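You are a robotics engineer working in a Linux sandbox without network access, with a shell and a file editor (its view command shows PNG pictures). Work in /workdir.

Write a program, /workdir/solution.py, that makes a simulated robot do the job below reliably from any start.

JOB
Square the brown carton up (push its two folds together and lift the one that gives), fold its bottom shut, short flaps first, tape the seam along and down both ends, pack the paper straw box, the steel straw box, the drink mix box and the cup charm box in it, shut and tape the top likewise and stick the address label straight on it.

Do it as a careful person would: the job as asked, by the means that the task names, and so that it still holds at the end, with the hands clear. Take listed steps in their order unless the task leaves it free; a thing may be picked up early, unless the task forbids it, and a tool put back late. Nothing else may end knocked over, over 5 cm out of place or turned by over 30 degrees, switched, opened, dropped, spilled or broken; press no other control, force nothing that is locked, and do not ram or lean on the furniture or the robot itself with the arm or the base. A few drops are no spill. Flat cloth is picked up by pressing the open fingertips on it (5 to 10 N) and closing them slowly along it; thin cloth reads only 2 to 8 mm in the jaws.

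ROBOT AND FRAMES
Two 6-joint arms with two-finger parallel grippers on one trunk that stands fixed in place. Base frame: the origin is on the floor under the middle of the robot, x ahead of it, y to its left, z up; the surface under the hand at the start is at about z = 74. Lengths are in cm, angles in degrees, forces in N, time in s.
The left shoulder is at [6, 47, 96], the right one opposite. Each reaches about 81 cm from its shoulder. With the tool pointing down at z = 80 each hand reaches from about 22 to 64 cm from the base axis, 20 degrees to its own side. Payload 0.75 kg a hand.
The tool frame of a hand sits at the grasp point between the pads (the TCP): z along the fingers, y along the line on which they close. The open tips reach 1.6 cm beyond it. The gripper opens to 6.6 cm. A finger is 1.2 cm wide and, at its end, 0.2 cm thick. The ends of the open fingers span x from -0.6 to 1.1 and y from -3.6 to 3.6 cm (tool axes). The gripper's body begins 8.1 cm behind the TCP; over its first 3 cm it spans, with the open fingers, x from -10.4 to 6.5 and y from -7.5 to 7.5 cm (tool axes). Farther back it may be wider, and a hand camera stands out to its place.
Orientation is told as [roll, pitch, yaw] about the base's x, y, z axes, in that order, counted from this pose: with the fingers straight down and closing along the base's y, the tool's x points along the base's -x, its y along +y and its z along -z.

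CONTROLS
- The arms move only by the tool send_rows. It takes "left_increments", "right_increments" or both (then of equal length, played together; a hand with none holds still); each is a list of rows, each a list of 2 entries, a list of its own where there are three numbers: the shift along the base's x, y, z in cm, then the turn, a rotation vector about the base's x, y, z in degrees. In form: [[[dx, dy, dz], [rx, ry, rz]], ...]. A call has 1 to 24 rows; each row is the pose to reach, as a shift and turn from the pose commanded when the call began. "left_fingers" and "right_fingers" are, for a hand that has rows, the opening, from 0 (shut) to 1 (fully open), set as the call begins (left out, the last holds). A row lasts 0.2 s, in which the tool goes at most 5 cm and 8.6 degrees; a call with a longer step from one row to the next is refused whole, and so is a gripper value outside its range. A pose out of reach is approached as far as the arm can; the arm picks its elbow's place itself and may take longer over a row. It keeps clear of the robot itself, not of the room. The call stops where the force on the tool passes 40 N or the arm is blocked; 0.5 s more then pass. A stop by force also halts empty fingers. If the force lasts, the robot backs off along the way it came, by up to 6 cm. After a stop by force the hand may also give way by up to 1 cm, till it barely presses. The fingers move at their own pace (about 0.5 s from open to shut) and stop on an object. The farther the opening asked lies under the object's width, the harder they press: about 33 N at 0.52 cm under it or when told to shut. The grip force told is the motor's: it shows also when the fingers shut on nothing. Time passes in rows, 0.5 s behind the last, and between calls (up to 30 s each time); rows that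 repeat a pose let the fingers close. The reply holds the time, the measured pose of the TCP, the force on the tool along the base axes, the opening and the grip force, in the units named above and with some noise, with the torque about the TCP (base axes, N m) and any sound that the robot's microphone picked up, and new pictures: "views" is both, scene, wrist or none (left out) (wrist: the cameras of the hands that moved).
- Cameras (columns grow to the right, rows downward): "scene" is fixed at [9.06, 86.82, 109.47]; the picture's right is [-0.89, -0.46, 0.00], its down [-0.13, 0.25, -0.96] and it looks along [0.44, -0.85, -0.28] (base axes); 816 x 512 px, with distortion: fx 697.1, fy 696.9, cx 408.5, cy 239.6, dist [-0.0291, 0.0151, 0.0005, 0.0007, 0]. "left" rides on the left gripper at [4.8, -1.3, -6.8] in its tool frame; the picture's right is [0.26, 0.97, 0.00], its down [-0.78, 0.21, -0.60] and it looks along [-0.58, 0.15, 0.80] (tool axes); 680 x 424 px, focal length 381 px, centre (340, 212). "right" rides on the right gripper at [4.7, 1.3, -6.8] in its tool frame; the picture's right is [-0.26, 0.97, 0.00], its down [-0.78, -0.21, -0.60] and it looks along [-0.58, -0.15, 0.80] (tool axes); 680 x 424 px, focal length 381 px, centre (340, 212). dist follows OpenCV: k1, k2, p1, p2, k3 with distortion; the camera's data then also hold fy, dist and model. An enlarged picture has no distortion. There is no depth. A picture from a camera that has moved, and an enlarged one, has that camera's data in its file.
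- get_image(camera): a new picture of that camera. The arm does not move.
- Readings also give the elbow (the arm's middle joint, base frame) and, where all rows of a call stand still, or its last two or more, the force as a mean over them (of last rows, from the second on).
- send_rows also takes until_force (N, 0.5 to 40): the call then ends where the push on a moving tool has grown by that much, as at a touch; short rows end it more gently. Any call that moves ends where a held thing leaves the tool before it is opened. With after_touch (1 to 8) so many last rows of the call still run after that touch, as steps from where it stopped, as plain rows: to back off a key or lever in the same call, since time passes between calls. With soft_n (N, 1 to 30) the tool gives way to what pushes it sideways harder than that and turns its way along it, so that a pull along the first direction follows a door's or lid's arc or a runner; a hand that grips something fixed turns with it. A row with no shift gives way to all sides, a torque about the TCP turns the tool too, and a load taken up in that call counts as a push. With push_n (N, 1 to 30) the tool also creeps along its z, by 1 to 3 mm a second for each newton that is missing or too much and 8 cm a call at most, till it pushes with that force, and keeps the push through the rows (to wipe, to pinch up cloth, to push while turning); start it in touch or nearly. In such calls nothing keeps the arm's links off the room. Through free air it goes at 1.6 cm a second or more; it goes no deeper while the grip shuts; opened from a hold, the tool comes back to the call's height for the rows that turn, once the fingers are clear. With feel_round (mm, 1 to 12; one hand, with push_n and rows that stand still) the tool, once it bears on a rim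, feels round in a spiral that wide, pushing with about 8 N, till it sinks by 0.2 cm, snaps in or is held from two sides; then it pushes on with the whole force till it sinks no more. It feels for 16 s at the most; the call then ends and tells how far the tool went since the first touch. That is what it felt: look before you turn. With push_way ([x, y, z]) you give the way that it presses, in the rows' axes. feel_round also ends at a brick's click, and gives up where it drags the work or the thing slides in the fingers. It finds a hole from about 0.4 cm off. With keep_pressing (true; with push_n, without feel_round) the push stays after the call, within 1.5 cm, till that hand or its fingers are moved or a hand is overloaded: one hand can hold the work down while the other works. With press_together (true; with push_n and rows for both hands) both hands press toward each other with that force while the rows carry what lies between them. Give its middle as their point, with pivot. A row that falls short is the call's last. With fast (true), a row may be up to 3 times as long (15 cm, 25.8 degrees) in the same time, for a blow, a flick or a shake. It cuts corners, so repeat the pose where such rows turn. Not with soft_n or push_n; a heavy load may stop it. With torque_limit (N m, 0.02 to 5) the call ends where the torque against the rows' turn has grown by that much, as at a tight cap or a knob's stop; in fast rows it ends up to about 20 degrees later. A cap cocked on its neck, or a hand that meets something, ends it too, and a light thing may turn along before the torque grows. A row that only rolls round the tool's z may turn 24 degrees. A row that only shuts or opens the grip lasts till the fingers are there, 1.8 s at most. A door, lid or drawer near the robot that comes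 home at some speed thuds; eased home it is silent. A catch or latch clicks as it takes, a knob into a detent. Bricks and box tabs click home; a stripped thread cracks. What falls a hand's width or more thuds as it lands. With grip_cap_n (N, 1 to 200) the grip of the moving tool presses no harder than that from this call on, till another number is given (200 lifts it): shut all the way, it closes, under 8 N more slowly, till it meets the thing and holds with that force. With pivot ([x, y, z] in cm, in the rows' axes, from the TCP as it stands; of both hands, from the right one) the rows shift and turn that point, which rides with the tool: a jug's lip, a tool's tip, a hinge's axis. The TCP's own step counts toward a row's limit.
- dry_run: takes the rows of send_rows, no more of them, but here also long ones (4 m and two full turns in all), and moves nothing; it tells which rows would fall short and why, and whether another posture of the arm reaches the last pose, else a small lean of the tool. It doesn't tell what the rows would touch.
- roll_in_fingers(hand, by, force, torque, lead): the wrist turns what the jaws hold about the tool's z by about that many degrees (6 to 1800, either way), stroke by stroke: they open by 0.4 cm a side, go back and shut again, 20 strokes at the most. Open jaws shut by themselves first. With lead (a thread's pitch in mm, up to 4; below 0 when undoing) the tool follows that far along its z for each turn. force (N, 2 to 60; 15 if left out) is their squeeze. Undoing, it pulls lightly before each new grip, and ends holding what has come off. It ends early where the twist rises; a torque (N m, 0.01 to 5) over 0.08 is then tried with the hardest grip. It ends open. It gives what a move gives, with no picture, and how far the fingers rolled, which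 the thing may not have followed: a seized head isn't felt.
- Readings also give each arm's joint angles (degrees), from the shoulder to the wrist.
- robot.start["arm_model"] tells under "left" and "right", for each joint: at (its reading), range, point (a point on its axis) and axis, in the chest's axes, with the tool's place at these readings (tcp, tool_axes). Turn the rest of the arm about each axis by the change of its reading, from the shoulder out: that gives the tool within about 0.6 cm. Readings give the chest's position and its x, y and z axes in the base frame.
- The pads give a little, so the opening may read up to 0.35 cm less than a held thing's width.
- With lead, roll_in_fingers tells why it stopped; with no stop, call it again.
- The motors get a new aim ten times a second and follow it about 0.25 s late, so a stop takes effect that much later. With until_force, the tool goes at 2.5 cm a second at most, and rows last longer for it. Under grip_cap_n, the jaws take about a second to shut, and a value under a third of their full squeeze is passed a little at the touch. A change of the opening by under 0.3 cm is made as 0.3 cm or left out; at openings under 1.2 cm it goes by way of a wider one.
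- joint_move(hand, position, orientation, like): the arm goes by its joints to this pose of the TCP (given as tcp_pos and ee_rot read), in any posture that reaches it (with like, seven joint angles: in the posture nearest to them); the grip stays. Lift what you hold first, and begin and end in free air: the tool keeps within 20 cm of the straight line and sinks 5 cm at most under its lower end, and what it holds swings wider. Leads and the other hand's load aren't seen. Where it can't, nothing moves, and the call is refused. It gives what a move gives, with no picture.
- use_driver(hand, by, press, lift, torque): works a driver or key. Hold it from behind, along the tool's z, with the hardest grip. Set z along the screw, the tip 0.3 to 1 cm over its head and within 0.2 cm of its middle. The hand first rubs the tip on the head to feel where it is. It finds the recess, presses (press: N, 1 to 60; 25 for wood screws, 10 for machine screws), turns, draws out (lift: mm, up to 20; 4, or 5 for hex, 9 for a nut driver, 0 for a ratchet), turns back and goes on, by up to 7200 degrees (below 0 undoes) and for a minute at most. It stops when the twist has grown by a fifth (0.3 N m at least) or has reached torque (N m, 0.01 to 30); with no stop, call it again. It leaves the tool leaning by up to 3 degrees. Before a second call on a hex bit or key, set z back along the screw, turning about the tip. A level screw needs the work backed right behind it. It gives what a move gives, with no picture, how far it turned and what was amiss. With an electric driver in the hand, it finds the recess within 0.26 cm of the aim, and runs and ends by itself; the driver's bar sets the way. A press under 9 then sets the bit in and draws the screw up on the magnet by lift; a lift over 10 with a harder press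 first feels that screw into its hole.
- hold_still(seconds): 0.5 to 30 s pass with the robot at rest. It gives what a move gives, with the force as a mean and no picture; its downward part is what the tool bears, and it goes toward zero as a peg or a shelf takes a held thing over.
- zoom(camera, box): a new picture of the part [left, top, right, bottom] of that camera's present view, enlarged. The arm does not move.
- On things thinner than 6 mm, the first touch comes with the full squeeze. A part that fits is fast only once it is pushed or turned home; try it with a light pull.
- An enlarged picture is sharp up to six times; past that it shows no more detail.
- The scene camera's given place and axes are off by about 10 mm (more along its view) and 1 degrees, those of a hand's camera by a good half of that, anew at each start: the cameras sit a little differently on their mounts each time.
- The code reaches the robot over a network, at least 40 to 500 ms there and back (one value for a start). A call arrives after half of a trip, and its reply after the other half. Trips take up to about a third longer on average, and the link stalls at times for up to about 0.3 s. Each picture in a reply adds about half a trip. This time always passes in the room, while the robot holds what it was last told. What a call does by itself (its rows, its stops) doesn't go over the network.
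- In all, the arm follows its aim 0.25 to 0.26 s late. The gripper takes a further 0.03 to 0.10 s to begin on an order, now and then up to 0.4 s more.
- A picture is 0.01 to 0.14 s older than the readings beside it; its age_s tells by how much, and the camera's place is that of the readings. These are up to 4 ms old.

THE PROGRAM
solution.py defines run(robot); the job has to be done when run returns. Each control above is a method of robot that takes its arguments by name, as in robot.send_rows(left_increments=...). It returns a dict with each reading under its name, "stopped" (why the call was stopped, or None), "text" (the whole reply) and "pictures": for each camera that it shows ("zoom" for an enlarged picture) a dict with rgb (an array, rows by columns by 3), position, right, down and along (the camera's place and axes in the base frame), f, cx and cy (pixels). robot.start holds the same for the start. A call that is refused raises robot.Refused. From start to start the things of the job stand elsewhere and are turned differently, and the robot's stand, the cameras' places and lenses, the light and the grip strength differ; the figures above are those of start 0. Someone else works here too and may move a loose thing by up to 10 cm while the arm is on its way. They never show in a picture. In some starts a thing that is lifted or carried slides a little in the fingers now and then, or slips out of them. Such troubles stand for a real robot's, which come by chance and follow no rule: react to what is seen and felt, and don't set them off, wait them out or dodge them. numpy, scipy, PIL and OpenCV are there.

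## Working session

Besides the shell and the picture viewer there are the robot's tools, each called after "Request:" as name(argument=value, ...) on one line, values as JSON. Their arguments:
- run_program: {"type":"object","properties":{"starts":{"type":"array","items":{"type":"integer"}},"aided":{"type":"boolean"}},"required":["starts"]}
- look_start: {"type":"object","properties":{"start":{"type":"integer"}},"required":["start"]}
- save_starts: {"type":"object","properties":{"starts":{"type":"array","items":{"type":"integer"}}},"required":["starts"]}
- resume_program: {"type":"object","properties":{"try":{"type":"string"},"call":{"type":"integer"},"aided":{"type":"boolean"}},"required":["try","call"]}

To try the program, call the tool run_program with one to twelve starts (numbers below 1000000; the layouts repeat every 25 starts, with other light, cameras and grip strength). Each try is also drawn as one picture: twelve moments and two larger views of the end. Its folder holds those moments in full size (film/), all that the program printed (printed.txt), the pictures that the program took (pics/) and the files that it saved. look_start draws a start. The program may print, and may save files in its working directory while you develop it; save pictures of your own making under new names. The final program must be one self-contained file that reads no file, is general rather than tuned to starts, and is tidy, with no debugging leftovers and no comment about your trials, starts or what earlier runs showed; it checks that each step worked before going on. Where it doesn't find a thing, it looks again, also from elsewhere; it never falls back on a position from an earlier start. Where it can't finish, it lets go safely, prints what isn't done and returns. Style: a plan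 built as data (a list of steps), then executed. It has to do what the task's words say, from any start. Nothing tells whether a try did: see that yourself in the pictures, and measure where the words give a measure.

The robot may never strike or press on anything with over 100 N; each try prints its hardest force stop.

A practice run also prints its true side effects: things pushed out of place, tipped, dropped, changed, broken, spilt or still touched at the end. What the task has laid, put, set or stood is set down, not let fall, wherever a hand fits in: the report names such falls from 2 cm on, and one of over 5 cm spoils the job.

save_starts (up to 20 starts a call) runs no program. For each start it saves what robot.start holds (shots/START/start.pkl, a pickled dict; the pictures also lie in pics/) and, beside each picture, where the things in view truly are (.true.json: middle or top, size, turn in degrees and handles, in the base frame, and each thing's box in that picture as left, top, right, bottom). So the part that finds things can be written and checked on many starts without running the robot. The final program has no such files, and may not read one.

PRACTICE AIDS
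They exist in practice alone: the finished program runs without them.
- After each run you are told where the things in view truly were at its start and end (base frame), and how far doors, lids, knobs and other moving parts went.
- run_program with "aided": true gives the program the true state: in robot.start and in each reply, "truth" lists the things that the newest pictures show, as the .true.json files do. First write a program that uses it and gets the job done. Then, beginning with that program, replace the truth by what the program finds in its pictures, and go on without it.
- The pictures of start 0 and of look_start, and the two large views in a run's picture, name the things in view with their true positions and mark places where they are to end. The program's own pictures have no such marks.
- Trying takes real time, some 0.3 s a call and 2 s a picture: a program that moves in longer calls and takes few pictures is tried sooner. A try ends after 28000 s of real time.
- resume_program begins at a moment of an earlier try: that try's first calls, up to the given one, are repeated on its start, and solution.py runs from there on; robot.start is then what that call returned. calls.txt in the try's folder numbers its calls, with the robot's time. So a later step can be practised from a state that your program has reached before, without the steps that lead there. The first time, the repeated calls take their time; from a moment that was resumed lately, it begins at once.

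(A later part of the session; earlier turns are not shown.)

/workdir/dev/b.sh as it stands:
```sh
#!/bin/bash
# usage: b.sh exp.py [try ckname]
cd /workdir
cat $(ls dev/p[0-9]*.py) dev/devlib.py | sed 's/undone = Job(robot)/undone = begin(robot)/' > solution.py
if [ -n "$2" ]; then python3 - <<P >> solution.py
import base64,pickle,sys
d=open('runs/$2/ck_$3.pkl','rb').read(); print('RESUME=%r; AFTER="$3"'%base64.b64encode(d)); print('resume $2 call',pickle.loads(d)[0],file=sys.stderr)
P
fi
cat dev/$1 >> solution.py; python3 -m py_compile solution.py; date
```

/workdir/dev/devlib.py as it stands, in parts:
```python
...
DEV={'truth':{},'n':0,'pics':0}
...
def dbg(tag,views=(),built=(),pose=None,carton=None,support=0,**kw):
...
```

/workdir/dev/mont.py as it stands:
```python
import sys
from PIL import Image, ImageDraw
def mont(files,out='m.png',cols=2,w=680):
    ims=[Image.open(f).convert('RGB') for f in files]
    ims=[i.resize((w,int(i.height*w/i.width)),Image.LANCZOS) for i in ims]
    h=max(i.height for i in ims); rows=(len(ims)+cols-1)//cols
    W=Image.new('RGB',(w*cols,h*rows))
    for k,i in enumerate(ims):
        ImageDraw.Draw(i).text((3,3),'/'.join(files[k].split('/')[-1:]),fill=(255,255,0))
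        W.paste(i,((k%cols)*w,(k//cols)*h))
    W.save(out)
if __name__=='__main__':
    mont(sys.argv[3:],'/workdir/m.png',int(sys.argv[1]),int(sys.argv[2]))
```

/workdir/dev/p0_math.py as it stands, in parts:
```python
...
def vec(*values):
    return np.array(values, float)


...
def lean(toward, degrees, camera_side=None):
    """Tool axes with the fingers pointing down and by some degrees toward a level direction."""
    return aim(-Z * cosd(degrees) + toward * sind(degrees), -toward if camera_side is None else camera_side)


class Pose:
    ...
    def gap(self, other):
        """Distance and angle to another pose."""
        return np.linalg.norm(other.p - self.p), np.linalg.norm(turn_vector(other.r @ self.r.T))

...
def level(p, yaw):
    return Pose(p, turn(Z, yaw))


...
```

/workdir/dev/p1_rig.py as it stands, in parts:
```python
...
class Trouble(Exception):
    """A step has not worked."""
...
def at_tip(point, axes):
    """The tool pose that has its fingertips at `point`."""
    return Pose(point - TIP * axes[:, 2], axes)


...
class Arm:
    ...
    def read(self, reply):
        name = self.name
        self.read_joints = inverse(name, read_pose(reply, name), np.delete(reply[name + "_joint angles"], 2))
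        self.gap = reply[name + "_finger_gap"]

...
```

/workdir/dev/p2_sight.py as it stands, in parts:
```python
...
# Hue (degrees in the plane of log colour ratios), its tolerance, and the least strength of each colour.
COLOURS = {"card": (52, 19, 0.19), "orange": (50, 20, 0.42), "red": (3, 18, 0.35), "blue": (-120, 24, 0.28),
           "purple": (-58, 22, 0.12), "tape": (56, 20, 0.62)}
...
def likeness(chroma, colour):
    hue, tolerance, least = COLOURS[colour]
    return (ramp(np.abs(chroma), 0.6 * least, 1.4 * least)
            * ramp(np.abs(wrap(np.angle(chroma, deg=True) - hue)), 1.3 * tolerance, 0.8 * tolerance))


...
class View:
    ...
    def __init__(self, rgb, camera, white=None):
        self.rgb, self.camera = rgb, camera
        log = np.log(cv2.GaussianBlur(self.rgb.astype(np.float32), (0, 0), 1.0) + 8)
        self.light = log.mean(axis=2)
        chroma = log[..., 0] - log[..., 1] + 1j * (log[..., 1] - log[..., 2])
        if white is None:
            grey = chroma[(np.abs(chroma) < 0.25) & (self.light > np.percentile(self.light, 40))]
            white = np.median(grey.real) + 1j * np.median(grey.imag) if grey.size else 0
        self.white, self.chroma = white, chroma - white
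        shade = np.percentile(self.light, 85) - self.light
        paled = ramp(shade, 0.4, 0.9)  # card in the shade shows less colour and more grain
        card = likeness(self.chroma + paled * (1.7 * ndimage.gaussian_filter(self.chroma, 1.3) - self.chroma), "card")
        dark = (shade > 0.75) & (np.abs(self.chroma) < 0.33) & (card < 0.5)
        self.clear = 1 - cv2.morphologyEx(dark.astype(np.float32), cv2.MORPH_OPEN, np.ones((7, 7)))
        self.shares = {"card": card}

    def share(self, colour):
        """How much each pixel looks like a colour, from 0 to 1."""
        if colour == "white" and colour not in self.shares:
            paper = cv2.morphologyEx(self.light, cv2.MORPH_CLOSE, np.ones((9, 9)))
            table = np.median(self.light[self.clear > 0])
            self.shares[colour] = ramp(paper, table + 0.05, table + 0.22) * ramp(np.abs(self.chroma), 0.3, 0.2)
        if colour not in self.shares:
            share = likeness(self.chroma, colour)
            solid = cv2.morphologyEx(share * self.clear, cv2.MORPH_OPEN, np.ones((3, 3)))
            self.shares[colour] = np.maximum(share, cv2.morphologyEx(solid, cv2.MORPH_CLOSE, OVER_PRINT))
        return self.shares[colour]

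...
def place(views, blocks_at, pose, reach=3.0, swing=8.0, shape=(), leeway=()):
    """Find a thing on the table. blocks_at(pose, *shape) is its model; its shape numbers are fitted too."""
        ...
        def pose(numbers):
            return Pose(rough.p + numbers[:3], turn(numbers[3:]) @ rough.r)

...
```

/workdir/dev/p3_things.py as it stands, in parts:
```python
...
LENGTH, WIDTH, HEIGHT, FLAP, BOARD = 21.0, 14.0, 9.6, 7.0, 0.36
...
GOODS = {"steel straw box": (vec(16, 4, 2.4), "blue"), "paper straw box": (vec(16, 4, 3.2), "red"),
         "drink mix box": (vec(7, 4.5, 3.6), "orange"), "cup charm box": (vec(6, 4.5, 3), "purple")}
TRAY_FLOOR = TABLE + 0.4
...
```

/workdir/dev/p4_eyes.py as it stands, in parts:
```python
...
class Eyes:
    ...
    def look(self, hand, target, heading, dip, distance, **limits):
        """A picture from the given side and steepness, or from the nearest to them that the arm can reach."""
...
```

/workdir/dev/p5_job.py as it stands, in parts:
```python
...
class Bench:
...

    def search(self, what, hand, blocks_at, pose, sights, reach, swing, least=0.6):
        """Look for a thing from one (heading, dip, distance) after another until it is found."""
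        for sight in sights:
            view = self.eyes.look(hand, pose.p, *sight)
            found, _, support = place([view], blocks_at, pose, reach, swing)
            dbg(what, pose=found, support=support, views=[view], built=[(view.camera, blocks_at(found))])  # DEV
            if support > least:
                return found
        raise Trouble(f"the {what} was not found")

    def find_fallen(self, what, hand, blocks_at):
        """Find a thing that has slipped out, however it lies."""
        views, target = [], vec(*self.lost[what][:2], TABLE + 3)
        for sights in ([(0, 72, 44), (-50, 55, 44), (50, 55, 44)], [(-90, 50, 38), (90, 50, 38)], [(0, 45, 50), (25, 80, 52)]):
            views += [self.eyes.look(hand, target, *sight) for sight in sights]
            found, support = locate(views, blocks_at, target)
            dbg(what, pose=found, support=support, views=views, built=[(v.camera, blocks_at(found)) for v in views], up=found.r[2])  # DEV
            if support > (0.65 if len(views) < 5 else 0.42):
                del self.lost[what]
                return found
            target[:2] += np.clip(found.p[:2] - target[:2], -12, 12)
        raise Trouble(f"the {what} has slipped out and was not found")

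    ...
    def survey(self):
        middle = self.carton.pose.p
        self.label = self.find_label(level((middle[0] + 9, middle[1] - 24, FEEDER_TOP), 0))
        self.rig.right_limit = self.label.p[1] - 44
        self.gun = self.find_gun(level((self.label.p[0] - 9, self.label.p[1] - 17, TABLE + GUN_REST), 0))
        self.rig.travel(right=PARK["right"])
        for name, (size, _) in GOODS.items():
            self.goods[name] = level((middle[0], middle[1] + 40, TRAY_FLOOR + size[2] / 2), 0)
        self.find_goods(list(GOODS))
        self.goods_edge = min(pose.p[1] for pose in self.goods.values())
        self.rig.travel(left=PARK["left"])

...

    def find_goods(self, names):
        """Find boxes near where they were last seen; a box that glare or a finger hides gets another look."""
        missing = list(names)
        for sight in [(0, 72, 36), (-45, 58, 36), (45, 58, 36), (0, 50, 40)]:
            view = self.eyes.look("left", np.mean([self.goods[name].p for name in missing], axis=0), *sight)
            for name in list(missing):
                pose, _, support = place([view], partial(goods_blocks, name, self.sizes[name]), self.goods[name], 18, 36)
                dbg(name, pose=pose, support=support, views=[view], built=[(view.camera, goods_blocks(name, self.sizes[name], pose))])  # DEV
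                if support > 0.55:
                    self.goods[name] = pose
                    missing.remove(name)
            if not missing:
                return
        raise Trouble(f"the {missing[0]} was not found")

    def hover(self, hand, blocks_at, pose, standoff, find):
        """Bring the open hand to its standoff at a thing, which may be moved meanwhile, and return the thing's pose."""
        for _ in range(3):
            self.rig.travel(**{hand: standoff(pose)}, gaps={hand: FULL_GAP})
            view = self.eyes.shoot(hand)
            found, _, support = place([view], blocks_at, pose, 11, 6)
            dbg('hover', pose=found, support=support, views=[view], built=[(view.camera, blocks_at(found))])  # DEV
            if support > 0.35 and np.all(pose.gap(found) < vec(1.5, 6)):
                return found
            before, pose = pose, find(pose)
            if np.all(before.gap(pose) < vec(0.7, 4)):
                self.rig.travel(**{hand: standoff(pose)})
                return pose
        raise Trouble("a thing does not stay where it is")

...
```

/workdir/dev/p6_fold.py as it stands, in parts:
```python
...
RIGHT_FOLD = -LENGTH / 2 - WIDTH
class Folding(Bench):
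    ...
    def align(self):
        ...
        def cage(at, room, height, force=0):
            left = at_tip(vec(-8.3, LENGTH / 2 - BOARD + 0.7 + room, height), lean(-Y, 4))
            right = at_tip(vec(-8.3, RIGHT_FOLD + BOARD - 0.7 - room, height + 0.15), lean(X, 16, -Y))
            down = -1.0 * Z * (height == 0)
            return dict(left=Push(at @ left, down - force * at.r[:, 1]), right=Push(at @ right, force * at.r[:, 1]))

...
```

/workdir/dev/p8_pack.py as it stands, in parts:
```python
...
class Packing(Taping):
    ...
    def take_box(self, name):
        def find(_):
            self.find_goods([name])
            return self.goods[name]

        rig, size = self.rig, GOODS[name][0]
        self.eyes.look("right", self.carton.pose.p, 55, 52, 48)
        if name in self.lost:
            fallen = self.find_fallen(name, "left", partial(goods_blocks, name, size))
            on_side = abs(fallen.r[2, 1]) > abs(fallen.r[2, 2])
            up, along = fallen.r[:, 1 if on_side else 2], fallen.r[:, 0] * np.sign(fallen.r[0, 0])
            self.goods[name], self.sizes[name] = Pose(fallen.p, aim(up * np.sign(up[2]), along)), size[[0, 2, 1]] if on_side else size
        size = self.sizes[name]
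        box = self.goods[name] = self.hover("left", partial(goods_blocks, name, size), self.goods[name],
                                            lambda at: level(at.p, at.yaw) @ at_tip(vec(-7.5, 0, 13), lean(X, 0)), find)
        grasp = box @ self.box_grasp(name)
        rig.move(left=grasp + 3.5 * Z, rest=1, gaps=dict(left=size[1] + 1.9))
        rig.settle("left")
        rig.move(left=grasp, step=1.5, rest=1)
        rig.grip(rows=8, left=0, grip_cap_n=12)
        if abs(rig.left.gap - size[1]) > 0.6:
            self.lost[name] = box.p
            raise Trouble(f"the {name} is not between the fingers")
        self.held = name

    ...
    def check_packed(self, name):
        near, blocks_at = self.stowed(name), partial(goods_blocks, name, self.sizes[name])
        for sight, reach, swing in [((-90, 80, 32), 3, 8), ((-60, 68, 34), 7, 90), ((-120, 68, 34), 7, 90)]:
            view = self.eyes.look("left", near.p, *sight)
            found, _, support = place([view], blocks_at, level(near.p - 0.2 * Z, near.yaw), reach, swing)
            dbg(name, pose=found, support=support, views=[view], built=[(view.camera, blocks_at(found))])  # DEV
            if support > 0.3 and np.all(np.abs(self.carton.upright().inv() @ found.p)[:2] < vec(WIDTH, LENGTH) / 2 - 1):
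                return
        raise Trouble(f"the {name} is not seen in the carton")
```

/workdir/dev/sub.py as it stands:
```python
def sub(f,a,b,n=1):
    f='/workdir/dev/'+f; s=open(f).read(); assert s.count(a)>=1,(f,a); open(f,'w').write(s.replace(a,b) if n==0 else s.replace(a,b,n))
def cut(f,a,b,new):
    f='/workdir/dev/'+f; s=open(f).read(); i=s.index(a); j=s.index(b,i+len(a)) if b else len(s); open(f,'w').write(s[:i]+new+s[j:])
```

```bash
cd /workdir; python3 - <<'E'
exec(open('/workdir/dev/sub.py').read())
sub('p2_sight.py','"orange": (50, 20, 0.42)','"orange": (50, 20, 0.36)')
sub('p2_sight.py','''        self.light = log.mean(axis=2)
''','''        self.light, self.glow = log.mean(axis=2), log[..., 0] - np.percentile(log[..., 0], 85)
''')
sub('p2_sight.py','''            share = likeness(self.chroma, colour)
''','''            glow = 0.5 * self.glow * (colour == "orange")  # it has the card's hue, but is brighter
            share = likeness(self.chroma * np.maximum(1 + glow / np.maximum(np.abs(self.chroma), 0.15), 0), colour)
''')
cut('p5_job.py','    def search(self','    def find_fallen','''    def search(self, what, hand, blocks_at, pose, sights, reach, swing, least=0.6):
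        """Look for a thing from one (heading, dip, distance) after another, till one picture shows it well or two agree."""
        doubtful = []
        for sight in sights:
            view = self.eyes.look(hand, pose.p, *sight)
            found, _, support = place([view], blocks_at, pose, reach, swing)
            dbg(what, pose=found, support=support, views=[view], built=[(view.camera, blocks_at(found))])  # DEV
            if support > least or support > least / 2 and any(np.all(found.gap(other) < vec(1, 5)) for other in doubtful):
                return found
            doubtful += [found] * int(support > least / 2)
        raise Trouble(f"the {what} was not found")

''')
cut('p5_job.py','    def find_goods(self','    def hover','''    def find_box(self, name, near):
        sights = [(0, 72, 36), (-45, 58, 36), (45, 58, 36), (0, 50, 40), (-80, 66, 34)]
        return self.search(name, "left", partial(goods_blocks, name, self.sizes[name]), near, sights, 18, 36, least=0.55)

''')
sub('p5_job.py','''            self.goods[name] = level((middle[0], middle[1] + 40, TRAY_FLOOR + size[2] / 2), 0)
        self.find_goods(list(GOODS))
''','''            self.goods[name] = self.find_box(name, level((middle[0], middle[1] + 40, TRAY_FLOOR + size[2] / 2), 0))
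''')
sub('p8_pack.py','''        def find(_):
            self.find_goods([name])
            return self.goods[name]

''','')
sub('p8_pack.py','''lean(X, 0)), find)''','''lean(X, 0)), partial(self.find_box, name))''')
sub('p8_pack.py','''[((-90, 80, 32), 3, 8), ((-60, 68, 34), 7, 90), ((-120, 68, 34), 7, 90)]''','''[((-90, 80, 32), 3, 8), ((-120, 68, 34), 7, 90), ((-60, 68, 34), 7, 90), ((-100, 60, 36), 3, 8)]''')
sub('p6_fold.py','''            right = at_tip(vec(-8.3, RIGHT_FOLD + BOARD - 0.7 - room, height + 0.15), lean(X, 16, -Y))
''','''            corner = vec(-8.3, RIGHT_FOLD + BOARD - 0.7 - room, height + 0.15)
            right = at_tip(corner, lean(X, np.interp((at @ corner)[0], [26, 32], [-3, 16]), -Y))  # between the trunk and the feeder
''')
E
awk '/^== slide_carton -18/{n++} n>=2' runs/109_start224/log.txt | cut -c1-210 | grep -v "^glance" | head -120
```

```text
== slide_carton -18 #541 cpu=76
carton #556 sup=0.67 p=[ 37.5 -18.4  79. ] yaw=87 ez=1.00 o=87 b=80,90,91,90 t=46,85,46,85 ERR=[ 0.1 -0.1 -0. ][-0. -0. -0.] o-0 
== take_gun #556 cpu=77
hover #558 sup=0.61 p=[ 46.3 -46.6  76.9] yaw=3.6
== tack_seam top #564 cpu=78
hold #575 sup=0.65 numbers=[ -9.2  -1.4  -1.7   0.2 115.6   0.4   0.    0.2   0.1   0.    0.    0.2  -0.    0.    0.3] score=1.26
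   >> #598 heard: snap
  heard heard: snap
carton #601 sup=0.67 p=[ 37.4 -18.2  79. ] yaw=87 ez=1.00 o=89 b=80,90,91,90 t=96,90,89,90 ERR=[ 0.1 -0.2 -0. ][0. 0. 0.] o1 ft5
== tape_seam #601 cpu=83
hold #612 sup=0.59 numbers=[ -9.   -1.1  -1.9  -0.8 117.2   1.9  -0.1   0.2   0.3   0.    0.1   0.4   0.1  -0.    0.3] score=1.31
   >> #623 heard: snap, rip
   >> #624 heard: snap, rip
   >> #636 heard: snap
  heard 
== put_gun #649 cpu=86
tape gun #659 sup=0.72 p=[ 46.4 -47.   76.9] yaw=2.6  err=[-0.2  0.   0. ] -0.4
== check_tape #659 cpu=87
carton #663 sup=0.66 p=[ 37.4 -18.1  79. ] yaw=88 ez=1.00 o=89 b=80,90,91,90 t=96,90,89,90 ERR=[ 0.1 -0.1 -0. ][ 0. -0.  0.] o1 ft5
0.68/0.20 0.84/0.35 0.88/0.35 0.88/0.35 0.89/0.35 0.44/0.35 0.34/0.34 0.35/0.35 0.34/0.35 0.35/0.37 0.35/0.39 0.66/0.32 0.65/0.32 0.61/0.29   bare left [(0, 5), (2, 5), (4, 5), (6, 5), (8, 5), (10, 5), (-11, 4)
0.67/0.36 0.35/0.36 0.35/0.36 0.34/0.35 0.34/0.36 0.35/0.35 0.51/0.18 0.50/0.19 0.50/0.23   bare right [(2, 5), (4, 5), (6, 5), (8, 5), (10, 5)]
0.34/0.36 0.33/0.35 0.34/0.36 0.35/0.37 0.36/0.39   bare left [(2, 5), (4, 5), (6, 5), (8, 5), (10, 5)]
0.35/0.37 0.36/0.37 0.36/0.37 0.37/0.37 0.36/0.37   bare right [(2, 5), (4, 5), (6, 5), (8, 5), (10, 5)]
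0.33/0.34 0.33/0.35 0.33/0.35 0.33/0.35 0.34/0.36   bare left [(2, 5), (4, 5), (6, 5), (8, 5), (10, 5)]
0.35/0.36 0.35/0.36 0.35/0.36 0.35/0.37 0.34/0.36   bare right [(2, 5), (4, 5), (6, 5), (8, 5), (10, 5)]
  the tape does not cover the seam and both ends
TROUBLE #676 the tape does not cover the seam and both ends
  true p=[ 37.3 -18.   79. ] yaw=87 ez=1.00 o=87 b=80,90,91,90 t=90,90,90,90
== withdraw #677 cpu=88
== review #679 cpu=88
carton #683 sup=0.65 p=[ 37.4 -18.   79. ] yaw=88 ez=1.00 o=89 b=80,90,91,90 t=96,100,85,95 ERR=[ 0.1 -0.  -0. ][ 0. -0.  0.] o1 ft6 lt10 bt-5 rt5
== check_tape #683 cpu=93
carton #687 sup=0.66 p=[ 37.4 -18.1  79. ] yaw=88 ez=1.00 o=89 b=80,90,91,90 t=96,100,85,95 ERR=[ 0.2 -0.1 -0. ][ 0. -0.  0.] o2 ft6 lt10 bt-5 rt5
0.72/0.22 0.86/0.35 0.86/0.35 0.87/0.35 0.89/0.34 0.42/0.35 0.35/0.35 0.34/0.36 0.34/0.35 0.35/0.36 0.35/0.38 0.75/0.31 0.76/0.31 0.72/0.30   bare left [(0, 5), (2, 5), (4, 5), (6, 5), (8, 5), (10, 5), (-11, 4)
0.59/0.36 0.34/0.36 0.34/0.36 0.34/0.36 0.34/0.37 0.34/0.34 0.51/0.17 0.51/0.19 0.50/0.23   bare right [(2, 5), (4, 5), (6, 5), (8, 5), (10, 5)]
0.33/0.34 0.33/0.35 0.34/0.35 0.35/0.37 0.36/0.40   bare left [(2, 5), (4, 5), (6, 5), (8, 5), (10, 5)]
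0.34/0.36 0.35/0.35 0.34/0.36 0.34/0.36 0.35/0.36   bare right [(2, 5), (4, 5), (6, 5), (8, 5), (10, 5)]
0.34/0.35 0.34/0.35 0.33/0.35 0.34/0.36 0.34/0.35   bare left [(2, 5), (4, 5), (6, 5), (8, 5), (10, 5)]
0.35/0.36 0.35/0.36 0.34/0.36 0.35/0.37 0.34/0.35   bare right [(2, 5), (4, 5), (6, 5), (8, 5), (10, 5)]
  the tape does not cover the seam and both ends
TROUBLE #699 the tape does not cover the seam and both ends
  true p=[ 37.3 -18.   79. ] yaw=87 ez=1.00 o=87 b=80,90,91,90 t=90,90,90,90
== slide_carton -18 #700 cpu=94
== take_gun #700 cpu=94
hover #703 sup=0.59 p=[ 46.4 -46.9  76.9] yaw=3.1
== tack_seam top #711 cpu=94
== tape_seam #711 cpu=94
hold #722 sup=0.62 numbers=[-10.   -1.3  -2.   -1.2 121.4   1.9   0.1   0.1   0.2   0.1   0.1   0.3  -0.1   0.1   0.1] score=1.34
  heard 
== put_gun #759 cpu=98
tape gun #769 sup=0.72 p=[ 46.7 -47.   76.9] yaw=2.9  err=[-0.1 -0.1  0. ] -0.1
== check_tape #769 cpu=99
carton #773 sup=0.66 p=[ 37.4 -18.1  79. ] yaw=88 ez=1.00 o=89 b=80,90,91,90 t=96,100,85,95 ERR=[ 0.1 -0.1 -0. ][0. 0. 0.] o2 ft6 lt10 bt-5 rt5
0.71/0.22 0.86/0.35 0.88/0.35 0.88/0.35 0.89/0.35 0.40/0.35 0.34/0.34 0.34/0.35 0.34/0.35 0.35/0.36 0.35/0.38 0.66/0.32 0.65/0.30 0.61/0.30   bare left [(0, 5), (2, 5), (4, 5), (6, 5), (8, 5), (10, 5), (-11, 4)
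0.64/0.36 0.35/0.36 0.35/0.36 0.34/0.36 0.35/0.36 0.34/0.35 0.51/0.19 0.51/0.20 0.51/0.23   bare right [(2, 5), (4, 5), (6, 5), (8, 5), (10, 5)]
0.33/0.36 0.34/0.35 0.35/0.36 0.36/0.37 0.37/0.38   bare left [(2, 5), (4, 5), (6, 5), (8, 5), (10, 5)]
0.35/0.36 0.35/0.36 0.35/0.36 0.35/0.38 0.35/0.36   bare right [(2, 5), (4, 5), (6, 5), (8, 5), (10, 5)]
0.34/0.35 0.33/0.35 0.33/0.35 0.34/0.35 0.34/0.35   bare left [(2, 5), (4, 5), (6, 5), (8, 5), (10, 5)]
0.35/0.36 0.35/0.36 0.34/0.36 0.35/0.37 0.34/0.35   bare right [(2, 5), (4, 5), (6, 5), (8, 5), (10, 5)]
  the tape does not cover the seam and both ends
TROUBLE #786 the tape does not cover the seam and both ends
  true p=[ 37.3 -18.   79. ] yaw=87 ez=1.00 o=87 b=80,90,91,90 t=90,90,90,90
== withdraw #787 cpu=100
== review #789 cpu=100
carton #793 sup=0.62 p=[ 37.4 -18.1  79. ] yaw=88 ez=1.00 o=90 b=80,90,91,90 t=92,100,87,90 ERR=[ 0.1 -0.1 -0. ][0. 0. 0.] o2 lt10
== check_tape #793 cpu=105
carton #797 sup=0.63 p=[ 37.4 -18.1  79. ] yaw=88 ez=1.00 o=90 b=80,90,91,90 t=92,100,87,90 ERR=[ 0.1 -0.1 -0. ][0. 0. 0.] o2 lt10
0.73/0.23 0.87/0.35 0.87/0.35 0.87/0.35 0.90/0.35 0.41/0.35 0.35/0.35 0.34/0.35 0.35/0.36 0.35/0.36 0.35/0.39 0.76/0.32 0.73/0.30 0.72/0.30   bare left [(0, 5), (2, 5), (4, 5), (6, 5), (8, 5), (10, 5), (-11, 4)
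0.62/0.36 0.34/0.35 0.34/0.36 0.34/0.35 0.34/0.36 0.34/0.35 0.51/0.17 0.51/0.19 0.50/0.22   bare right [(2, 5), (4, 5), (6, 5), (8, 5), (10, 5)]
0.33/0.35 0.34/0.35 0.34/0.35 0.35/0.37 0.37/0.40   bare left [(2, 5), (4, 5), (6, 5), (8, 5), (10, 5)]
0.34/0.36 0.35/0.36 0.34/0.35 0.35/0.36 0.35/0.36   bare right [(2, 5), (4, 5), (6, 5), (8, 5), (10, 5)]
0.34/0.35 0.33/0.35 0.33/0.34 0.34/0.35 0.33/0.36   bare left [(2, 5), (4, 5), (6, 5), (8, 5), (10, 5)]
0.35/0.36 0.34/0.36 0.34/0.36 0.34/0.37 0.34/0.35   bare right [(2, 5), (4, 5), (6, 5), (8, 5), (10, 5)]
  the tape does not cover the seam and both ends
TROUBLE #809 the tape does not cover the seam and both ends
  true p=[ 37.3 -18.   79. ] yaw=87 ez=1.00 o=87 b=80,90,91,90 t=90,90,90,90
== slide_carton -18 #810 cpu=106
== take_gun #810 cpu=106
hover #813 sup=0.60 p=[ 46.6 -46.8  76.9] yaw=3.5
== tack_seam top #819 cpu=107
== tape_seam #819 cpu=107
hold #830 sup=0.64 numbers=[ -8.9  -1.3  -1.8   0.3 114.4   0.3  -0.    0.1   0.2   0.1   0.    0.3   0.1   0.1   0.2] score=1.27
   >> #866 heard: snap
  heard heard: snap
== put_gun #867 cpu=110
tape gun #876 sup=0.68 p=[ 46.5 -47.1  76.9] yaw=3.0  err=[-0.1  0.   0. ] -1.0
== check_tape #876 cpu=111
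carton #880 sup=0.64 p=[ 37.4 -18.   79. ] yaw=88 ez=1.00 o=90 b=80,90,91,90 t=92,100,87,90 ERR=[ 0.1 -0.1 -0. ][-0. -0.  0.] o2 lt10
0.69/0.22 0.85/0.34 0.89/0.35 0.88/0.35 0.88/0.35 0.89/0.35 0.89/0.35 0.91/0.35 0.89/0.35 0.89/0.36 0.87/0.37 0.64/0.31 0.61/0.30 0.62/0.31   bare left [(-11, 4), (-11, 3), (-11, 2)]
0.51/0.18 0.50/0.19 0.50/0.22   bare right []
have the gun back in its place after the top
== fetch_gun #884 cpu=112
stick the label on
== take_label #884 cpu=112
carton #902 sup=0.59 p=[ 36.6 -10.   79. ] yaw=88 ez=1.00 o=89 b=80,90,91,90 t=92,100,87,90 ERR=[ 0.1 -0.2 -0. ][0. 0. 0.] o1 lt10
label #905 sup=0.92 p=[ 52.1 -32.2  81.5] yaw=-3.2  err=[0.1 0.  0. ] -0.2
hover #909 sup=0.51 p=[ 52.2 -32.2  81.5] yaw=-3.2
== sight_label #915 cpu=113
held #921 sup=0.98 numbers=[-0.6 -0.2  0.  13. ]
== stick_label #921 cpu=114
  label off #939 g=1.21 tip=[ 29.8 -45.9 106.5]  {'centre': [33.4, -9.7, 84.1], 'size': [7.6, 11.4, 0.0], 'yaw': -2.0, 'tilt': 0, 'foot_top_z': [84.0, 84.2]}
press the label down
== press_label #939 cpu=114
  label pressed #960 g=1.21 tip=[ 29.9 -46.  106.6]  {'centre': [33.4, -9.9, 84.0], 'size': [7.6, 11.4, 0.0], 'yaw': -2.0, 'tilt': 0, 'foot_top_z': [84.0, 84.1]}
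== check_label #960 cpu=115
carton #964 sup=0.59 p=[ 36.6 -10.3  79. ] yaw=88 ez=1.00 o=89 b=80,90,91,90 t=92,100,87,90 ERR=[ 0.1 -0.2 -0. ][0. 0. 0.] o2 lt10
label #967 sup=0.85 p=[ 33.6 -10.1  84. ] yaw=88.2  err=[ 0.2 -0.2 -0. ] 0.2
== withdraw #967 cpu=115
== park #969 cpu=115
The job is done.
```

```bash
cd /workdir; awk '($1>=613 && $1<=649) || ($1>=723 && $1<=759)' runs/109_start224/trace.txt | awk -F'|' '{split($1,a," "); print a[1], $3}' | cut -c1-90 > /tmp/a; awk '($1>=831 && $1<=867)' runs/109_start224/trace.txt | awk -F'|' '{split($1,a," "); print a[1], $3}' | cut -c1-90 > /tmp/b; paste <(head -37 /tmp/a | awk '{printf "%-66s\n",$0}') <(tail -37 /tmp/a | awk '{printf "%-56s\n",$0}') /tmp/b | sed 's/heard: //g'; python3 dev/mont.py 3 460 runs/109_start224/t{665,667,775,777,882,884}.png
```

```text
613  [ 34.  -38.2 110.2] F[7 0 0] g2.26                           	723  [ 34.4 -38.9 111.1] F[7 0 1] g2.3                  	831  [ 34.4 -38.1 110.1] F[ 7  0 -1] g2.18
614  [ 33.8 -38.1 110.2] F[7 2 0] g2.26                           	724  [ 34.3 -38.9 111.1] F[ 6 -1 -1] g2.26              	832  [ 34.3 -38.  110.1] F[ 6  2 -1] g2.18
615  [ 33.8 -38.1 110.2] F[ 6  1 -2] g2.26                        	725  [ 34.3 -38.9 111.1] F[ 5 -2 -2] g2.26              	833  [ 34.3 -38.  110. ] F[ 6  1 -2] g2.18
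616  [ 33.8 -38.1 110.1] F[ 6  1 -2] g2.26                        	726  [ 34.3 -38.9 111.1] F[ 5 -1 -1] g2.26              	834  [ 34.3 -38.  110. ] F[ 5  1 -2] g2.18
617  [ 33.8 -38.1 110.1] F[ 4 -1 -3] g2.26                        	727  [ 34.3 -38.9 111. ] F[ 5 -1 -2] g2.26              	835  [ 34.2 -38.  110. ] F[ 7  1 -3] g2.18
618  [ 33.8 -38.1 110.1] F[ 5  0 -4] g2.26                        	728  [ 34.3 -38.9 111. ] F[ 5 -1 -2] g2.26              	836  [ 34.2 -38.  110. ] F[ 4  2 -3] g2.18
619  [ 35.9  -3.9 103.5] F[1 1 1] g2.18                           	729  [ 36.   -3.9 104.8] F[ 1 -1  0] g2.18              	837  [ 36.1  -4.  103.6] F[1 0 0] g2.18
620  [ 35.9  -4.8 103.1] F[ 6 15 -2] g2.18                        	730  [ 36.1  -4.9 104.4] F[ 7 15 -2] g2.18              	838  [ 36.   -4.9 102.9] F[ 7 15 -2] g2.18
621  [ 35.6  -5.4 103.1] F[ 6 14 -1] g2.18                        	731  [ 35.5  -5.4 104.3] F[ 7 13 -2] g2.18              	839  [ 35.8  -5.5 102.8] F[ 7 14 -2] g2.18
622  [ 35.2  -5.9 103.2] F[-4 -7 -8] g2.3 rip, snap, rip   	732  [ 35.3  -6.2 104.2] F[-4 -7 -6] g2.3               	840  [ 35.2  -5.6 103.1] F[-5 -4 -8] g2.3 rip, snap, rip
623  [ 35.3  -6.2 103.1] F[ 5 19 -2] g2.3 snap, rip        	733  [ 35.3  -7.  104. ] F[ 5 18 -2] g2.38              	841  [ 35.4  -5.6 103.1] F[-8 -4 -6] g2.3
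624  [ 35.5  -6.8 105.1] F[  1   9 -10] g2.3 snap, rip     	734  [ 35.5  -7.8 106.2] F[ 1  9 -9] g2.5               	842  [ 36.   -5.9 104.9] F[  0   8 -10] g2.3 rip
625  [ 35.8  -7.6 107.2] F[  1  10 -10] g2.3 rip           	735  [ 35.5  -9.2 108.3] F[ 4 15 -1] g2.54              	843  [ 36.2  -6.8 107. ] F[  2  10 -11] g2.3 rip
626  [ 36.9  -6.4 107.4] F[ 8 14  0] g2.18                        	736  [ 36.4  -6.5 108.8] F[-5 -7 -6] g2.18              	844  [ 37.   -6.5 107.2] F[ 8 13  0] g2.18
627  [ 35.8  -7.8 109.6] F[ 6 13  0] g2.18                        	737  [ 35.6  -7.9 110.7] F[ 6 14  0] g2.18              	845  [ 36.   -7.8 109.4] F[ 8 13  1] g2.18
628  [ 35.4 -11.1 109.6] F[ 6 11  0] g2.18                        	738  [ 35.5 -11.4 110.8] F[ 6 11 -1] g2.18              	846  [ 35.8 -11.3 109.4] F[ 7 12  0] g2.18
629  [ 35.2 -11.3 108.5] F[4 9 3] g2.18                           	739  [ 34.9 -11.4 109.3] F[5 8 2] g2.18                 	847  [ 35.5 -11.6 108.8] F[5 6 8] g2.18 rip
630  [ 35.8 -11.3 109.6] F[-6 -9 -9] g2.18                        	740  [ 35.9 -11.2 110.7] F[-4 -3 -6] g2.18              	848  [ 35.5 -11.2 109.9] F[-4 -4 -9] g2.18
631  [ 35.5 -13.3 109.5] F[ 6 12  1] g2.18                        	741  [ 35.3 -13.5 110.6] F[ 5 11  0] g2.18              	849  [ 35.8 -13.4 109.2] F[ 7 10 -1] g2.18
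632  [ 35.2 -13.6 108.8] F[6 5 6] g2.18                           	742  [ 35.  -14.  109.6] F[3 4 6] g2.18                 	850  [ 35.6 -13.7 108.6] F[5 5 6] g2.18 rip
633  [ 35.1 -13.7 108.8] F[-4 -6 -4] g2.18                        	743  [ 35.3 -13.8 109.5] F[-5 -6  0] g2.18              	851  [ 35.3 -13.8 108.7] F[-4 -4 -5] g2.18
634  [ 35.3 -17.2 108.4] F[4 8 5] g2.18                           	744  [ 35.3 -17.5 109.1] F[4 8 4] g2.18                 	852  [ 35.5 -17.2 108.3] F[4 8 4] g2.18 rip
635  [ 35.1 -21.9 107.7] F[3 6 4] g2.18                           	745  [ 35.1 -22.4 108.5] F[5 6 4] g2.18                 	853  [ 35.4 -21.9 107.7] F[5 6 6] g2.18 rip
636  [ 35.1 -26.5 107.1] F[4 5 5] g2.18 snap               	746  [ 35.  -27.1 107.8] F[4 5 5] g2.18                 	854  [ 35.4 -26.6 107.2] F[6 5 5] g2.18 rip
637  [ 34.5 -33.7 105.1] F[3 4 2] g2.22                           	747  [ 34.4 -34.2 105.8] F[5 4 3] g2.26                 	855  [ 34.7 -33.8 105.2] F[6 3 3] g2.22 rip, rip
638  [ 34.3 -37.4 104.2] F[6 3 3] g2.26                           	748  [ 34.1 -38.2 104.9] F[6 4 3] g2.26                 	856  [ 34.5 -37.4 104.5] F[4 3 4] g2.26 rip
639  [ 34.1 -40.6 103.7] F[-4  3  2] g2.3                         	749  [ 33.9 -41.4 104.1] F[-2  4  0] g2.34              	857  [ 34.4 -40.6 104. ] F[-4  4  3] g2.3 rip
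640  [ 34.4 -40.7 105.3] F[-6  4 -8] g2.18                        	750  [ 34.3 -41.4 106. ] F[-5  5 -8] g2.18              	858  [ 34.6 -40.7 104.9] F[-4  3 -5] g2.18
641  [ 33.4 -45.7 103.3] F[ 1  2 -1] g2.18                        	751  [ 33.1 -46.6 104. ] F[0 1 0] g2.18                 	859  [ 34.  -45.8 103.2] F[ 0  2 -2] g2.18
642  [ 33.  -47.8  97.8] F[1 0 1] g2.18                           	752  [ 32.7 -48.6  98.3] F[ 1 -1  0] g2.18              	860  [ 33.5 -47.8  97.5] F[ 1 -1  0] g2.18
643  [ 33.  -46.9  97.5] F[0 0 0] g2.3                            	753  [ 32.8 -47.7  97.9] F[ 0 -2 -1] g2.3               	861  [ 33.5 -47.   97.2] F[ 0 -2  1] g2.18
644  [ 32.9 -46.1  97.9] F[ 0 -7 -1] g2.57                        	754  [ 32.7 -46.7  98.4] F[ 0 -5 -1] g2.46              	862  [ 33.1 -46.1  97.6] F[ 2 -7 -2] g2.5 rip
645  [ 33.  -46.1  97.9] F[-7 -4 -5] g2.61                        	755  [ 33.  -46.7  98.4] F[-8 -3 -4] g2.46              	863  [ 33.3 -46.3  97.6] F[-6 -5 -5] g2.42 rip
646  [ 33.1 -46.1  95.9] F[-2 -8  1] g2.61                        	756  [ 32.9 -46.5  96.4] F[-2 -6  1] g2.5               	864  [ 33.2 -46.5  95.7] F[ 0 -8  0] g2.3
647  [ 32.9 -46.   94.1] F[ 0 -8  1] g2.61                        	757  [ 32.8 -46.4  94.5] F[ 1 -5  0] g2.54              	865  [ 33.  -46.5  93.9] F[ 2 -8  0] g2.3 rip, snap, rip
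648  [ 33.6 -45.7 112.2] F[  0  -2 -10] g2.3                      	758  [ 33.9 -46.4 113.1] F[-1 -2 -9] g2.3               	866  [ 33.9 -45.6 112.2] F[ 0 -2 -9] g2.22 snap
649  [ 33.6 -45.7 112.3] F[  1  -2 -10] g2.3                      	759  [ 33.9 -46.4 113.2] F[-1 -1 -8] g2.3               	867  [ 33.9 -45.6 112.2] F[ 1 -2 -9] g2.22
```

View /workdir/m.png

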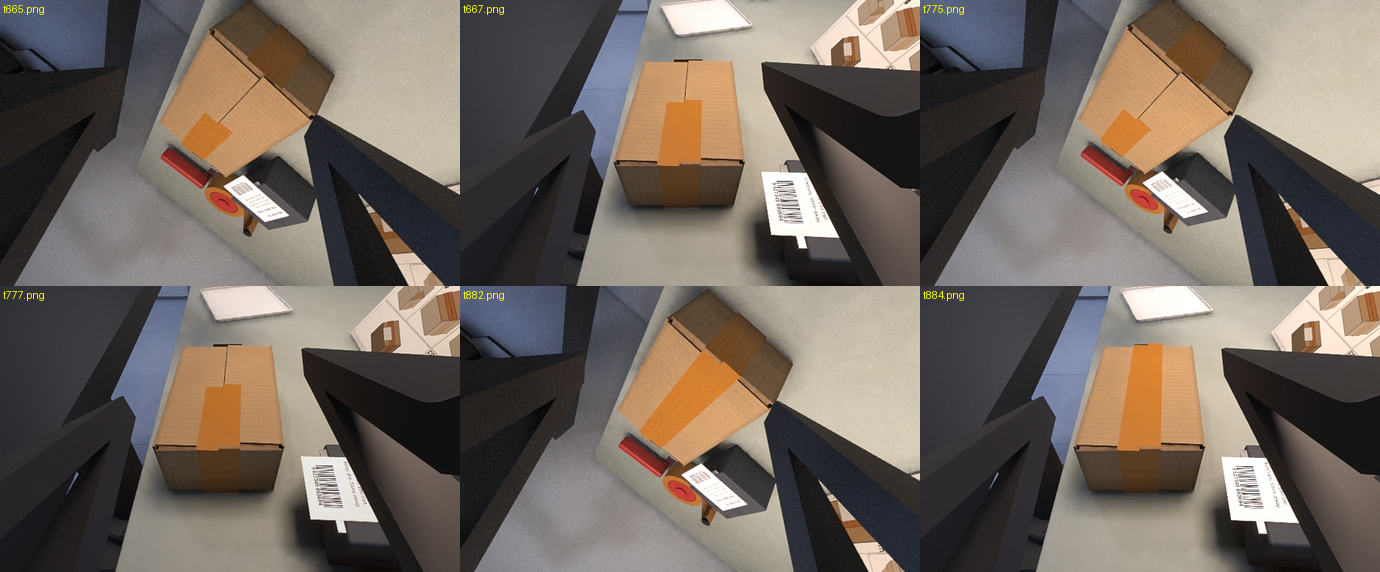

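```bash
cd /workdir; cat > dev/e4.py <<'E'
DEV['quiet']=0.; DEV['gsee']=1; DEV['stop_at']='have the gun'; DEV['tofile']=1
def hook(j,name,args):
    if name=='put_gun': raise SystemExit
DEV['hook']=hook
E
dev/b.sh e4.py 109_start224 0711_tape_seam
```

```text
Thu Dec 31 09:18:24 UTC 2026resume 109_start224 call 711
```

Request:
resume_program(try="109_start224", call=711, aided=true)

```text
start 224: the program ran to its end; ended at 1505 s after 77 calls; force stops 0; side effects: parcel gun is still touched; picture: runs/110_start224/film.png
truly, at the start (base frame, cm): brown carton middle [46.5, -1.0, 74.2], turned -87.0 degrees; paper straw box middle [40.2, 40.7, 76.0], turned 16.0 degrees; brown carton inside top [42.3, -1.2, 81.3], turned -87.0 degrees; steel straw box middle [42.1, 33.7, 75.6], turned 16.0 degrees; drink mix box middle [49.1, 28.0, 76.2], turned 16.0 degrees; cup charm box middle [39.1, 25.2, 75.9], turned 16.0 degrees; address label middle [52.0, -32.2, 81.5], turned -93.0 degrees; brown carton front bottom flap middle [38.2, -1.4, 74.2], turned to 0.0 degrees (shut 90.0, open 0.0); brown carton left bottom flap middle [38.4, 2.2, 74.8], turned to 0.0 degrees (shut 90.0, open 0.0); white goods tray middle [42.1, 33.6, 74.6], turned -74.0 degrees; brown carton back bottom flap middle [38.8, -15.3, 75.1], turned to 0.0 degrees (shut 90.0, open 0.0); brown carton left wall middle [46.4, 2.5, 74.8], turned to 2.0 degrees (shut 90.0, open 0.0); brown carton back wall middle [47.2, -14.9, 75.1], turned to 178.0 degrees (shut 90.0, open 0.0); brown carton left top flap middle [54.4, 2.9, 74.8], turned to 0.0 degrees (shut 90.0, open 0.0); brown carton front top flap middle [54.9, -0.6, 74.2], turned to 0.0 degrees (shut 90.0, open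 0.0); brown carton back top flap middle [55.6, -14.6, 75.1], turned to 0.0 degrees (shut 90.0, open 0.0)
truly, at the end (base frame, cm): brown carton middle [44.5, -18.0, 79.0], turned -93.0 degrees; address label middle [52.0, -32.2, 81.5], turned -93.0 degrees; brown carton back top flap middle [33.7, -18.1, 83.8], turned to 90.3 degrees (shut 90.0, open 0.0); brown carton left top flap middle [37.8, -10.9, 83.4], turned to 90.0 degrees (shut 90.0, open 0.0); brown carton front top flap middle [40.9, -17.8, 83.8], turned to 90.0 degrees (shut 90.0, open 0.0); red tape gun middle [35.9, -38.7, 106.3], turned 95.0 degrees; brown carton left wall middle [37.8, -7.3, 79.0], turned to 87.4 degrees (shut 90.0, open 0.0); brown carton back bottom flap middle [33.7, -18.1, 74.2], turned to 90.0 degrees (shut 90.0, open 0.0); brown carton front bottom flap middle [40.9, -17.8, 74.2], turned to 90.0 degrees (shut 90.0, open 0.0); label feeder middle [54.6, -32.4, 77.7], turned -93.0 degrees
truly, parts that move: brown carton front bottom flap turns from 90 (shut) to 0 (open) degrees: 0 at the start, -0.8 to 90.3 on the way, 90 at the end; brown carton left bottom flap turns from 90 (shut) to 0 (open) degrees: 0 at the start, 0 to 132.9 on the way, 89.7 at the end; brown carton back bottom flap turns from 90 (shut) to 0 (open) degrees: 0 at the start, -1.2 to 90.2 on the way, 90 at the end; brown carton left wall turns from 90 (shut) to 0 (open) degrees: 2 at the start, 2 to 135 on the way, 87.4 at the end; brown carton back wall turns from 90 (shut) to 0 (open) degrees: 178 at the start, 45 to 178 on the way, 92.6 at the end; brown carton left top flap turns from 90 (shut) to 0 (open) degrees: 0 at the start, 0 to 131.7 on the way, 90 at the end; brown carton front top flap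 turns from 90 (shut) to 0 (open) degrees: 0 at the start, -104.4 to 90.3 on the way, 90 at the end; brown carton back top flap turns from 90 (shut) to 0 (open) degrees: 0 at the start, -103.6 to 90.3 on the way, 90.3 at the end
```

```bash
cd /workdir; cut -c1-200 runs/110_start224/log.txt | sed 's/ f=\[.*//; s/heard: //g; s/  gun //'
```

```text
tape the top
== tape_seam #711 cpu=1
glance #714 sup=0.67 p=[ 37.4 -18.1  79. ] yaw=88 ez=1.00 o=89 b=80,90,91,90 t=96,100,85,95 ERR=[ 0.2 -0.2 -0. ][ 0. -0.  0.] o1 ft6 lt10 bt-5
hold #722 sup=0.62 numbers=[ -9.8  -1.2  -2.   -1.2 120.9   2.1   0.1   0.2   0.1   0.1   0.1   0.3   0.1   0.2   0.2] score=1.38
sighted #723 hold=[-10.1  -1.7  -1.9] b=119.8 flex=4 roller true=[-2.4 -3.2  9.1] est=[-2.9 -3.1  9.4] steer=4.3 g=2.22 m=62 c=[-0.1  0.1]
(10.9, 0.2, 0) d=0.0  #732 hold=[-10.   -1.6  -1.9] b=124.9 flex=1 roller true=[-0.9 14.3  0.5] est=[ 0.7 13.6  0.7] steer=2.2 g=2.18 m=56 c=[-0.1  0.1]
(10.9, 0.2, 0) d=0.0  #734 hold=[-10.   -1.6  -1.8] b=124.8 flex=2 roller true=[-1.7 13.5  0.4] est=[-0.1 13.1  0.6] steer=2.1 g=2.18 m=57 c=[-0.1  0.1]
(10.9, 0.2, 7) d=1.1  #736 hold=[-9.9 -1.5 -1.8] b=125.6 flex=-6 roller true=[-2.2 12.   0.1] est=[-0.3  8.2  0.5] steer=2.1 g=2.3 m=54 c=[-0.1  0.1]
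(10.9, 0.2, 7) d=1.6  #738 hold=[-9.9 -1.5 -1.8] b=125.4 flex=-7 roller true=[-2.3 11.9 -0. ] est=[-0.4  7.7  0.3] steer=2.4 g=2.38 m=55 c=[-0.1  0.1]
(10.9, 2.3, 7) d=2.0  #740 hold=[-9.8 -1.4 -1.9] b=125.2 flex=-8 roller true=[-2.  11.9  2.3] est=[-0.3  7.3  2.4] steer=1.6 g=2.46 m=57 c=[-0.1  0.1]
(10.9, 4.4, 7) d=2.0  #742 hold=[-9.9 -1.4 -2. ] b=124.5 flex=-9 roller true=[-1.6 12.   4.5] est=[-0.3  7.   4.4] steer=3.3 g=2.5 m=57 c=[-0.1  0.1]
(10.9, 4.6, 0) d=0.0  #744 hold=[-10.   -1.5  -1.9] b=125.0 flex=0 roller true=[-0.5 15.   5.1] est=[ 1.1 13.8  5.3] steer=2.6 g=2.18 m=60 c=[-0.1  0.1]
(10.9, 5.0, 0) d=0.0  #746 hold=[-10.   -1.6  -2. ] b=125.1 flex=1 roller true=[-1.5 13.8  7.1] est=[ 0.2 12.8  7.3] steer=2.7 g=2.18 m=62 c=[-0.1  0.1]
(9.8, 5.0, 0) d=0.0  #748 hold=[-10.   -1.5  -2. ] b=125.4 flex=0 roller true=[-1.7 11.5  7.3] est=[ 0.  10.3  7.4] steer=3.7 g=2.18 m=67 c=[-0.1  0.1]
(9.8, 5.0, 10) d=0.2  #750 hold=[-10.1  -1.5  -2. ] b=125.4 flex=0 roller true=[-2.3 10.7  5.9] est=[-0.7  9.5  6. ] steer=3.0 g=2.18 m=68 c=[-0.1  0.1]
(9.8, 5.0, 0) d=0.0  #752 hold=[-10.1  -1.6  -1.9] b=125.3 flex=1 roller true=[-1.3 11.2  7. ] est=[ 0.5 10.2  7.2] steer=3.7 g=2.18 m=67 c=[-0.1  0.1]
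(8.5, 5.0, 0) d=0.0  #754 hold=[-10.1  -1.6  -1.9] b=125.0 flex=0 roller true=[-1.6 10.1  7.4] est=[0.  9.  7.5] steer=2.9 g=2.18 m=71 c=[-0.1  0.1]
(8.5, 5.0, 10) d=-0.1  #756 hold=[-10.   -1.6  -1.9] b=125.3 flex=0 roller true=[-1.9  9.6  6.4] est=[-0.1  8.4  6.4] steer=1.5 g=2.18 m=72 c=[-0.1  0.1]
(8.5, 5.0, 10) d=-0.2  #758 hold=[-10.1  -1.6  -1.9] b=125.3 flex=0 roller true=[-2.   9.4  6.4] est=[-0.3  8.1  6.4] steer=2.4 g=2.18 m=71 c=[-0.1  0.1]
(6, 5.0, 10) d=-0.1  #760 hold=[-10.   -1.6  -2. ] b=125.4 flex=0 roller true=[-1.8  7.   6.4] est=[-0.1  5.8  6.3] steer=2.7 g=2.18 m=72 c=[-0.1  0.1]
(3, 5.0, 10) d=-0.1  #762 hold=[-10.1  -1.6  -1.9] b=124.8 flex=0 roller true=[-1.7  3.9  6.3] est=[-0.1  2.6  6.2] steer=3.1 g=2.18 m=63 c=[-0.1  0.1]
(0, 5.0, 10) d=-0.1  #764 hold=[-10.1  -1.6  -2. ] b=125.3 flex=-0 roller true=[-1.6  0.8  6.4] est=[ 0.1 -0.7  6.1] steer=3.3 g=2.18 m=56 c=[-0.1  0.1]
(-4, 5.0, 10) d=-0.0  #766 hold=[-10.2  -1.6  -1.9] b=124.8 flex=-3 roller true=[-1.5 -3.5  6.2] est=[-0.1 -5.9  5.4] steer=5.1 g=2.22 m=47 c=[-0.1  0.1]
(-7, 5.0, 10) d=0.3  #768 hold=[-10.2  -1.5  -1.9] b=124.8 flex=-5 roller true=[-1.5 -6.4  6.2] est=[-0.  -9.5  4.9] steer=5.8 g=2.26 m=45 c=[-0.1  0.1]
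(-10.4, 5.0, 10) d=0.7  #770 hold=[-10.1  -1.5  -1.8] b=125.2 flex=-6 roller true=[-1.6 -8.9  6.2] est=[ -0.  -12.4   4.4] steer=5.7 g=2.34 m=45 c=[-0.1  0.1]
(-10.4, 5.0, 0) d=0.0  #772 hold=[-10.2  -1.7  -2. ] b=125.6 flex=2 roller true=[-1.  -9.1  7.9] est=[ 0.8 -9.9  7.9] steer=3.8 g=2.18 m=45 c=[-0.1  0.1]
(-10.9, 5.0, 0) d=0.0  #774 hold=[-10.4  -1.6  -2. ] b=125.6 flex=1 roller true=[ -1.8 -11.6   8.4] est=[ -0.1 -12.6   8.3] steer=4.4 g=2.18 m=43 c=[-0.1  0.1]
(-10.9, 2.7, 0) d=0.0  #776 hold=[-10.3  -1.6  -2. ] b=125.5 flex=2 roller true=[ -1.7 -12.8   3.9] est=[ -0.1 -13.6   3.8] steer=4.5 g=2.18 m=38 c=[-0.1  0.1]
(-10.9, 3, 0) d=0.0  #778 hold=[-10.2  -1.8  -1.9] b=125.7 flex=8 roller true=[ -2.  -13.3   2.3] est=[ -0.1 -12.2   4.1] steer=2.4 g=2.34 m=37 c=[-0.1  0.1]
(-10.9, 3.3, 7) d=0.1  #780 hold=[-10.1  -1.8  -1.9] b=124.7 flex=11 roller true=[ -2.2 -12.3   3.1] est=[ -0.5 -10.2   5.9] steer=1.4 g=2.54 m=36 c=[-0.1  0.1]
(-10.9, 3.3, 7) d=0.4  #782 hold=[-10.1  -1.8  -2. ] b=126.0 flex=13 roller true=[ -2.2 -12.4   2.8] est=[-0.1 -9.8  6. ] steer=2.0 g=2.57 m=36 c=[-0.1  0.1]
(-10.9, 1.2, 7) d=0.7  #784 hold=[-10.1  -1.9  -2. ] b=125.5 flex=13 roller true=[ -1.9 -12.3   0.4] est=[-0.  -9.5  3.8] steer=1.2 g=2.61 m=34 c=[-0.1  0.1]
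(-10.9, -0.8, 7) d=1.3  #786 hold=[-10.1  -1.9  -2.1] b=126.3 flex=15 roller true=[ -2.5 -12.3  -1.9] est=[-0.2 -9.   2. ] steer=1.4 g=2.61 m=33 c=[-0.1  0.1]
  heard 
== put_gun #788 cpu=6
```

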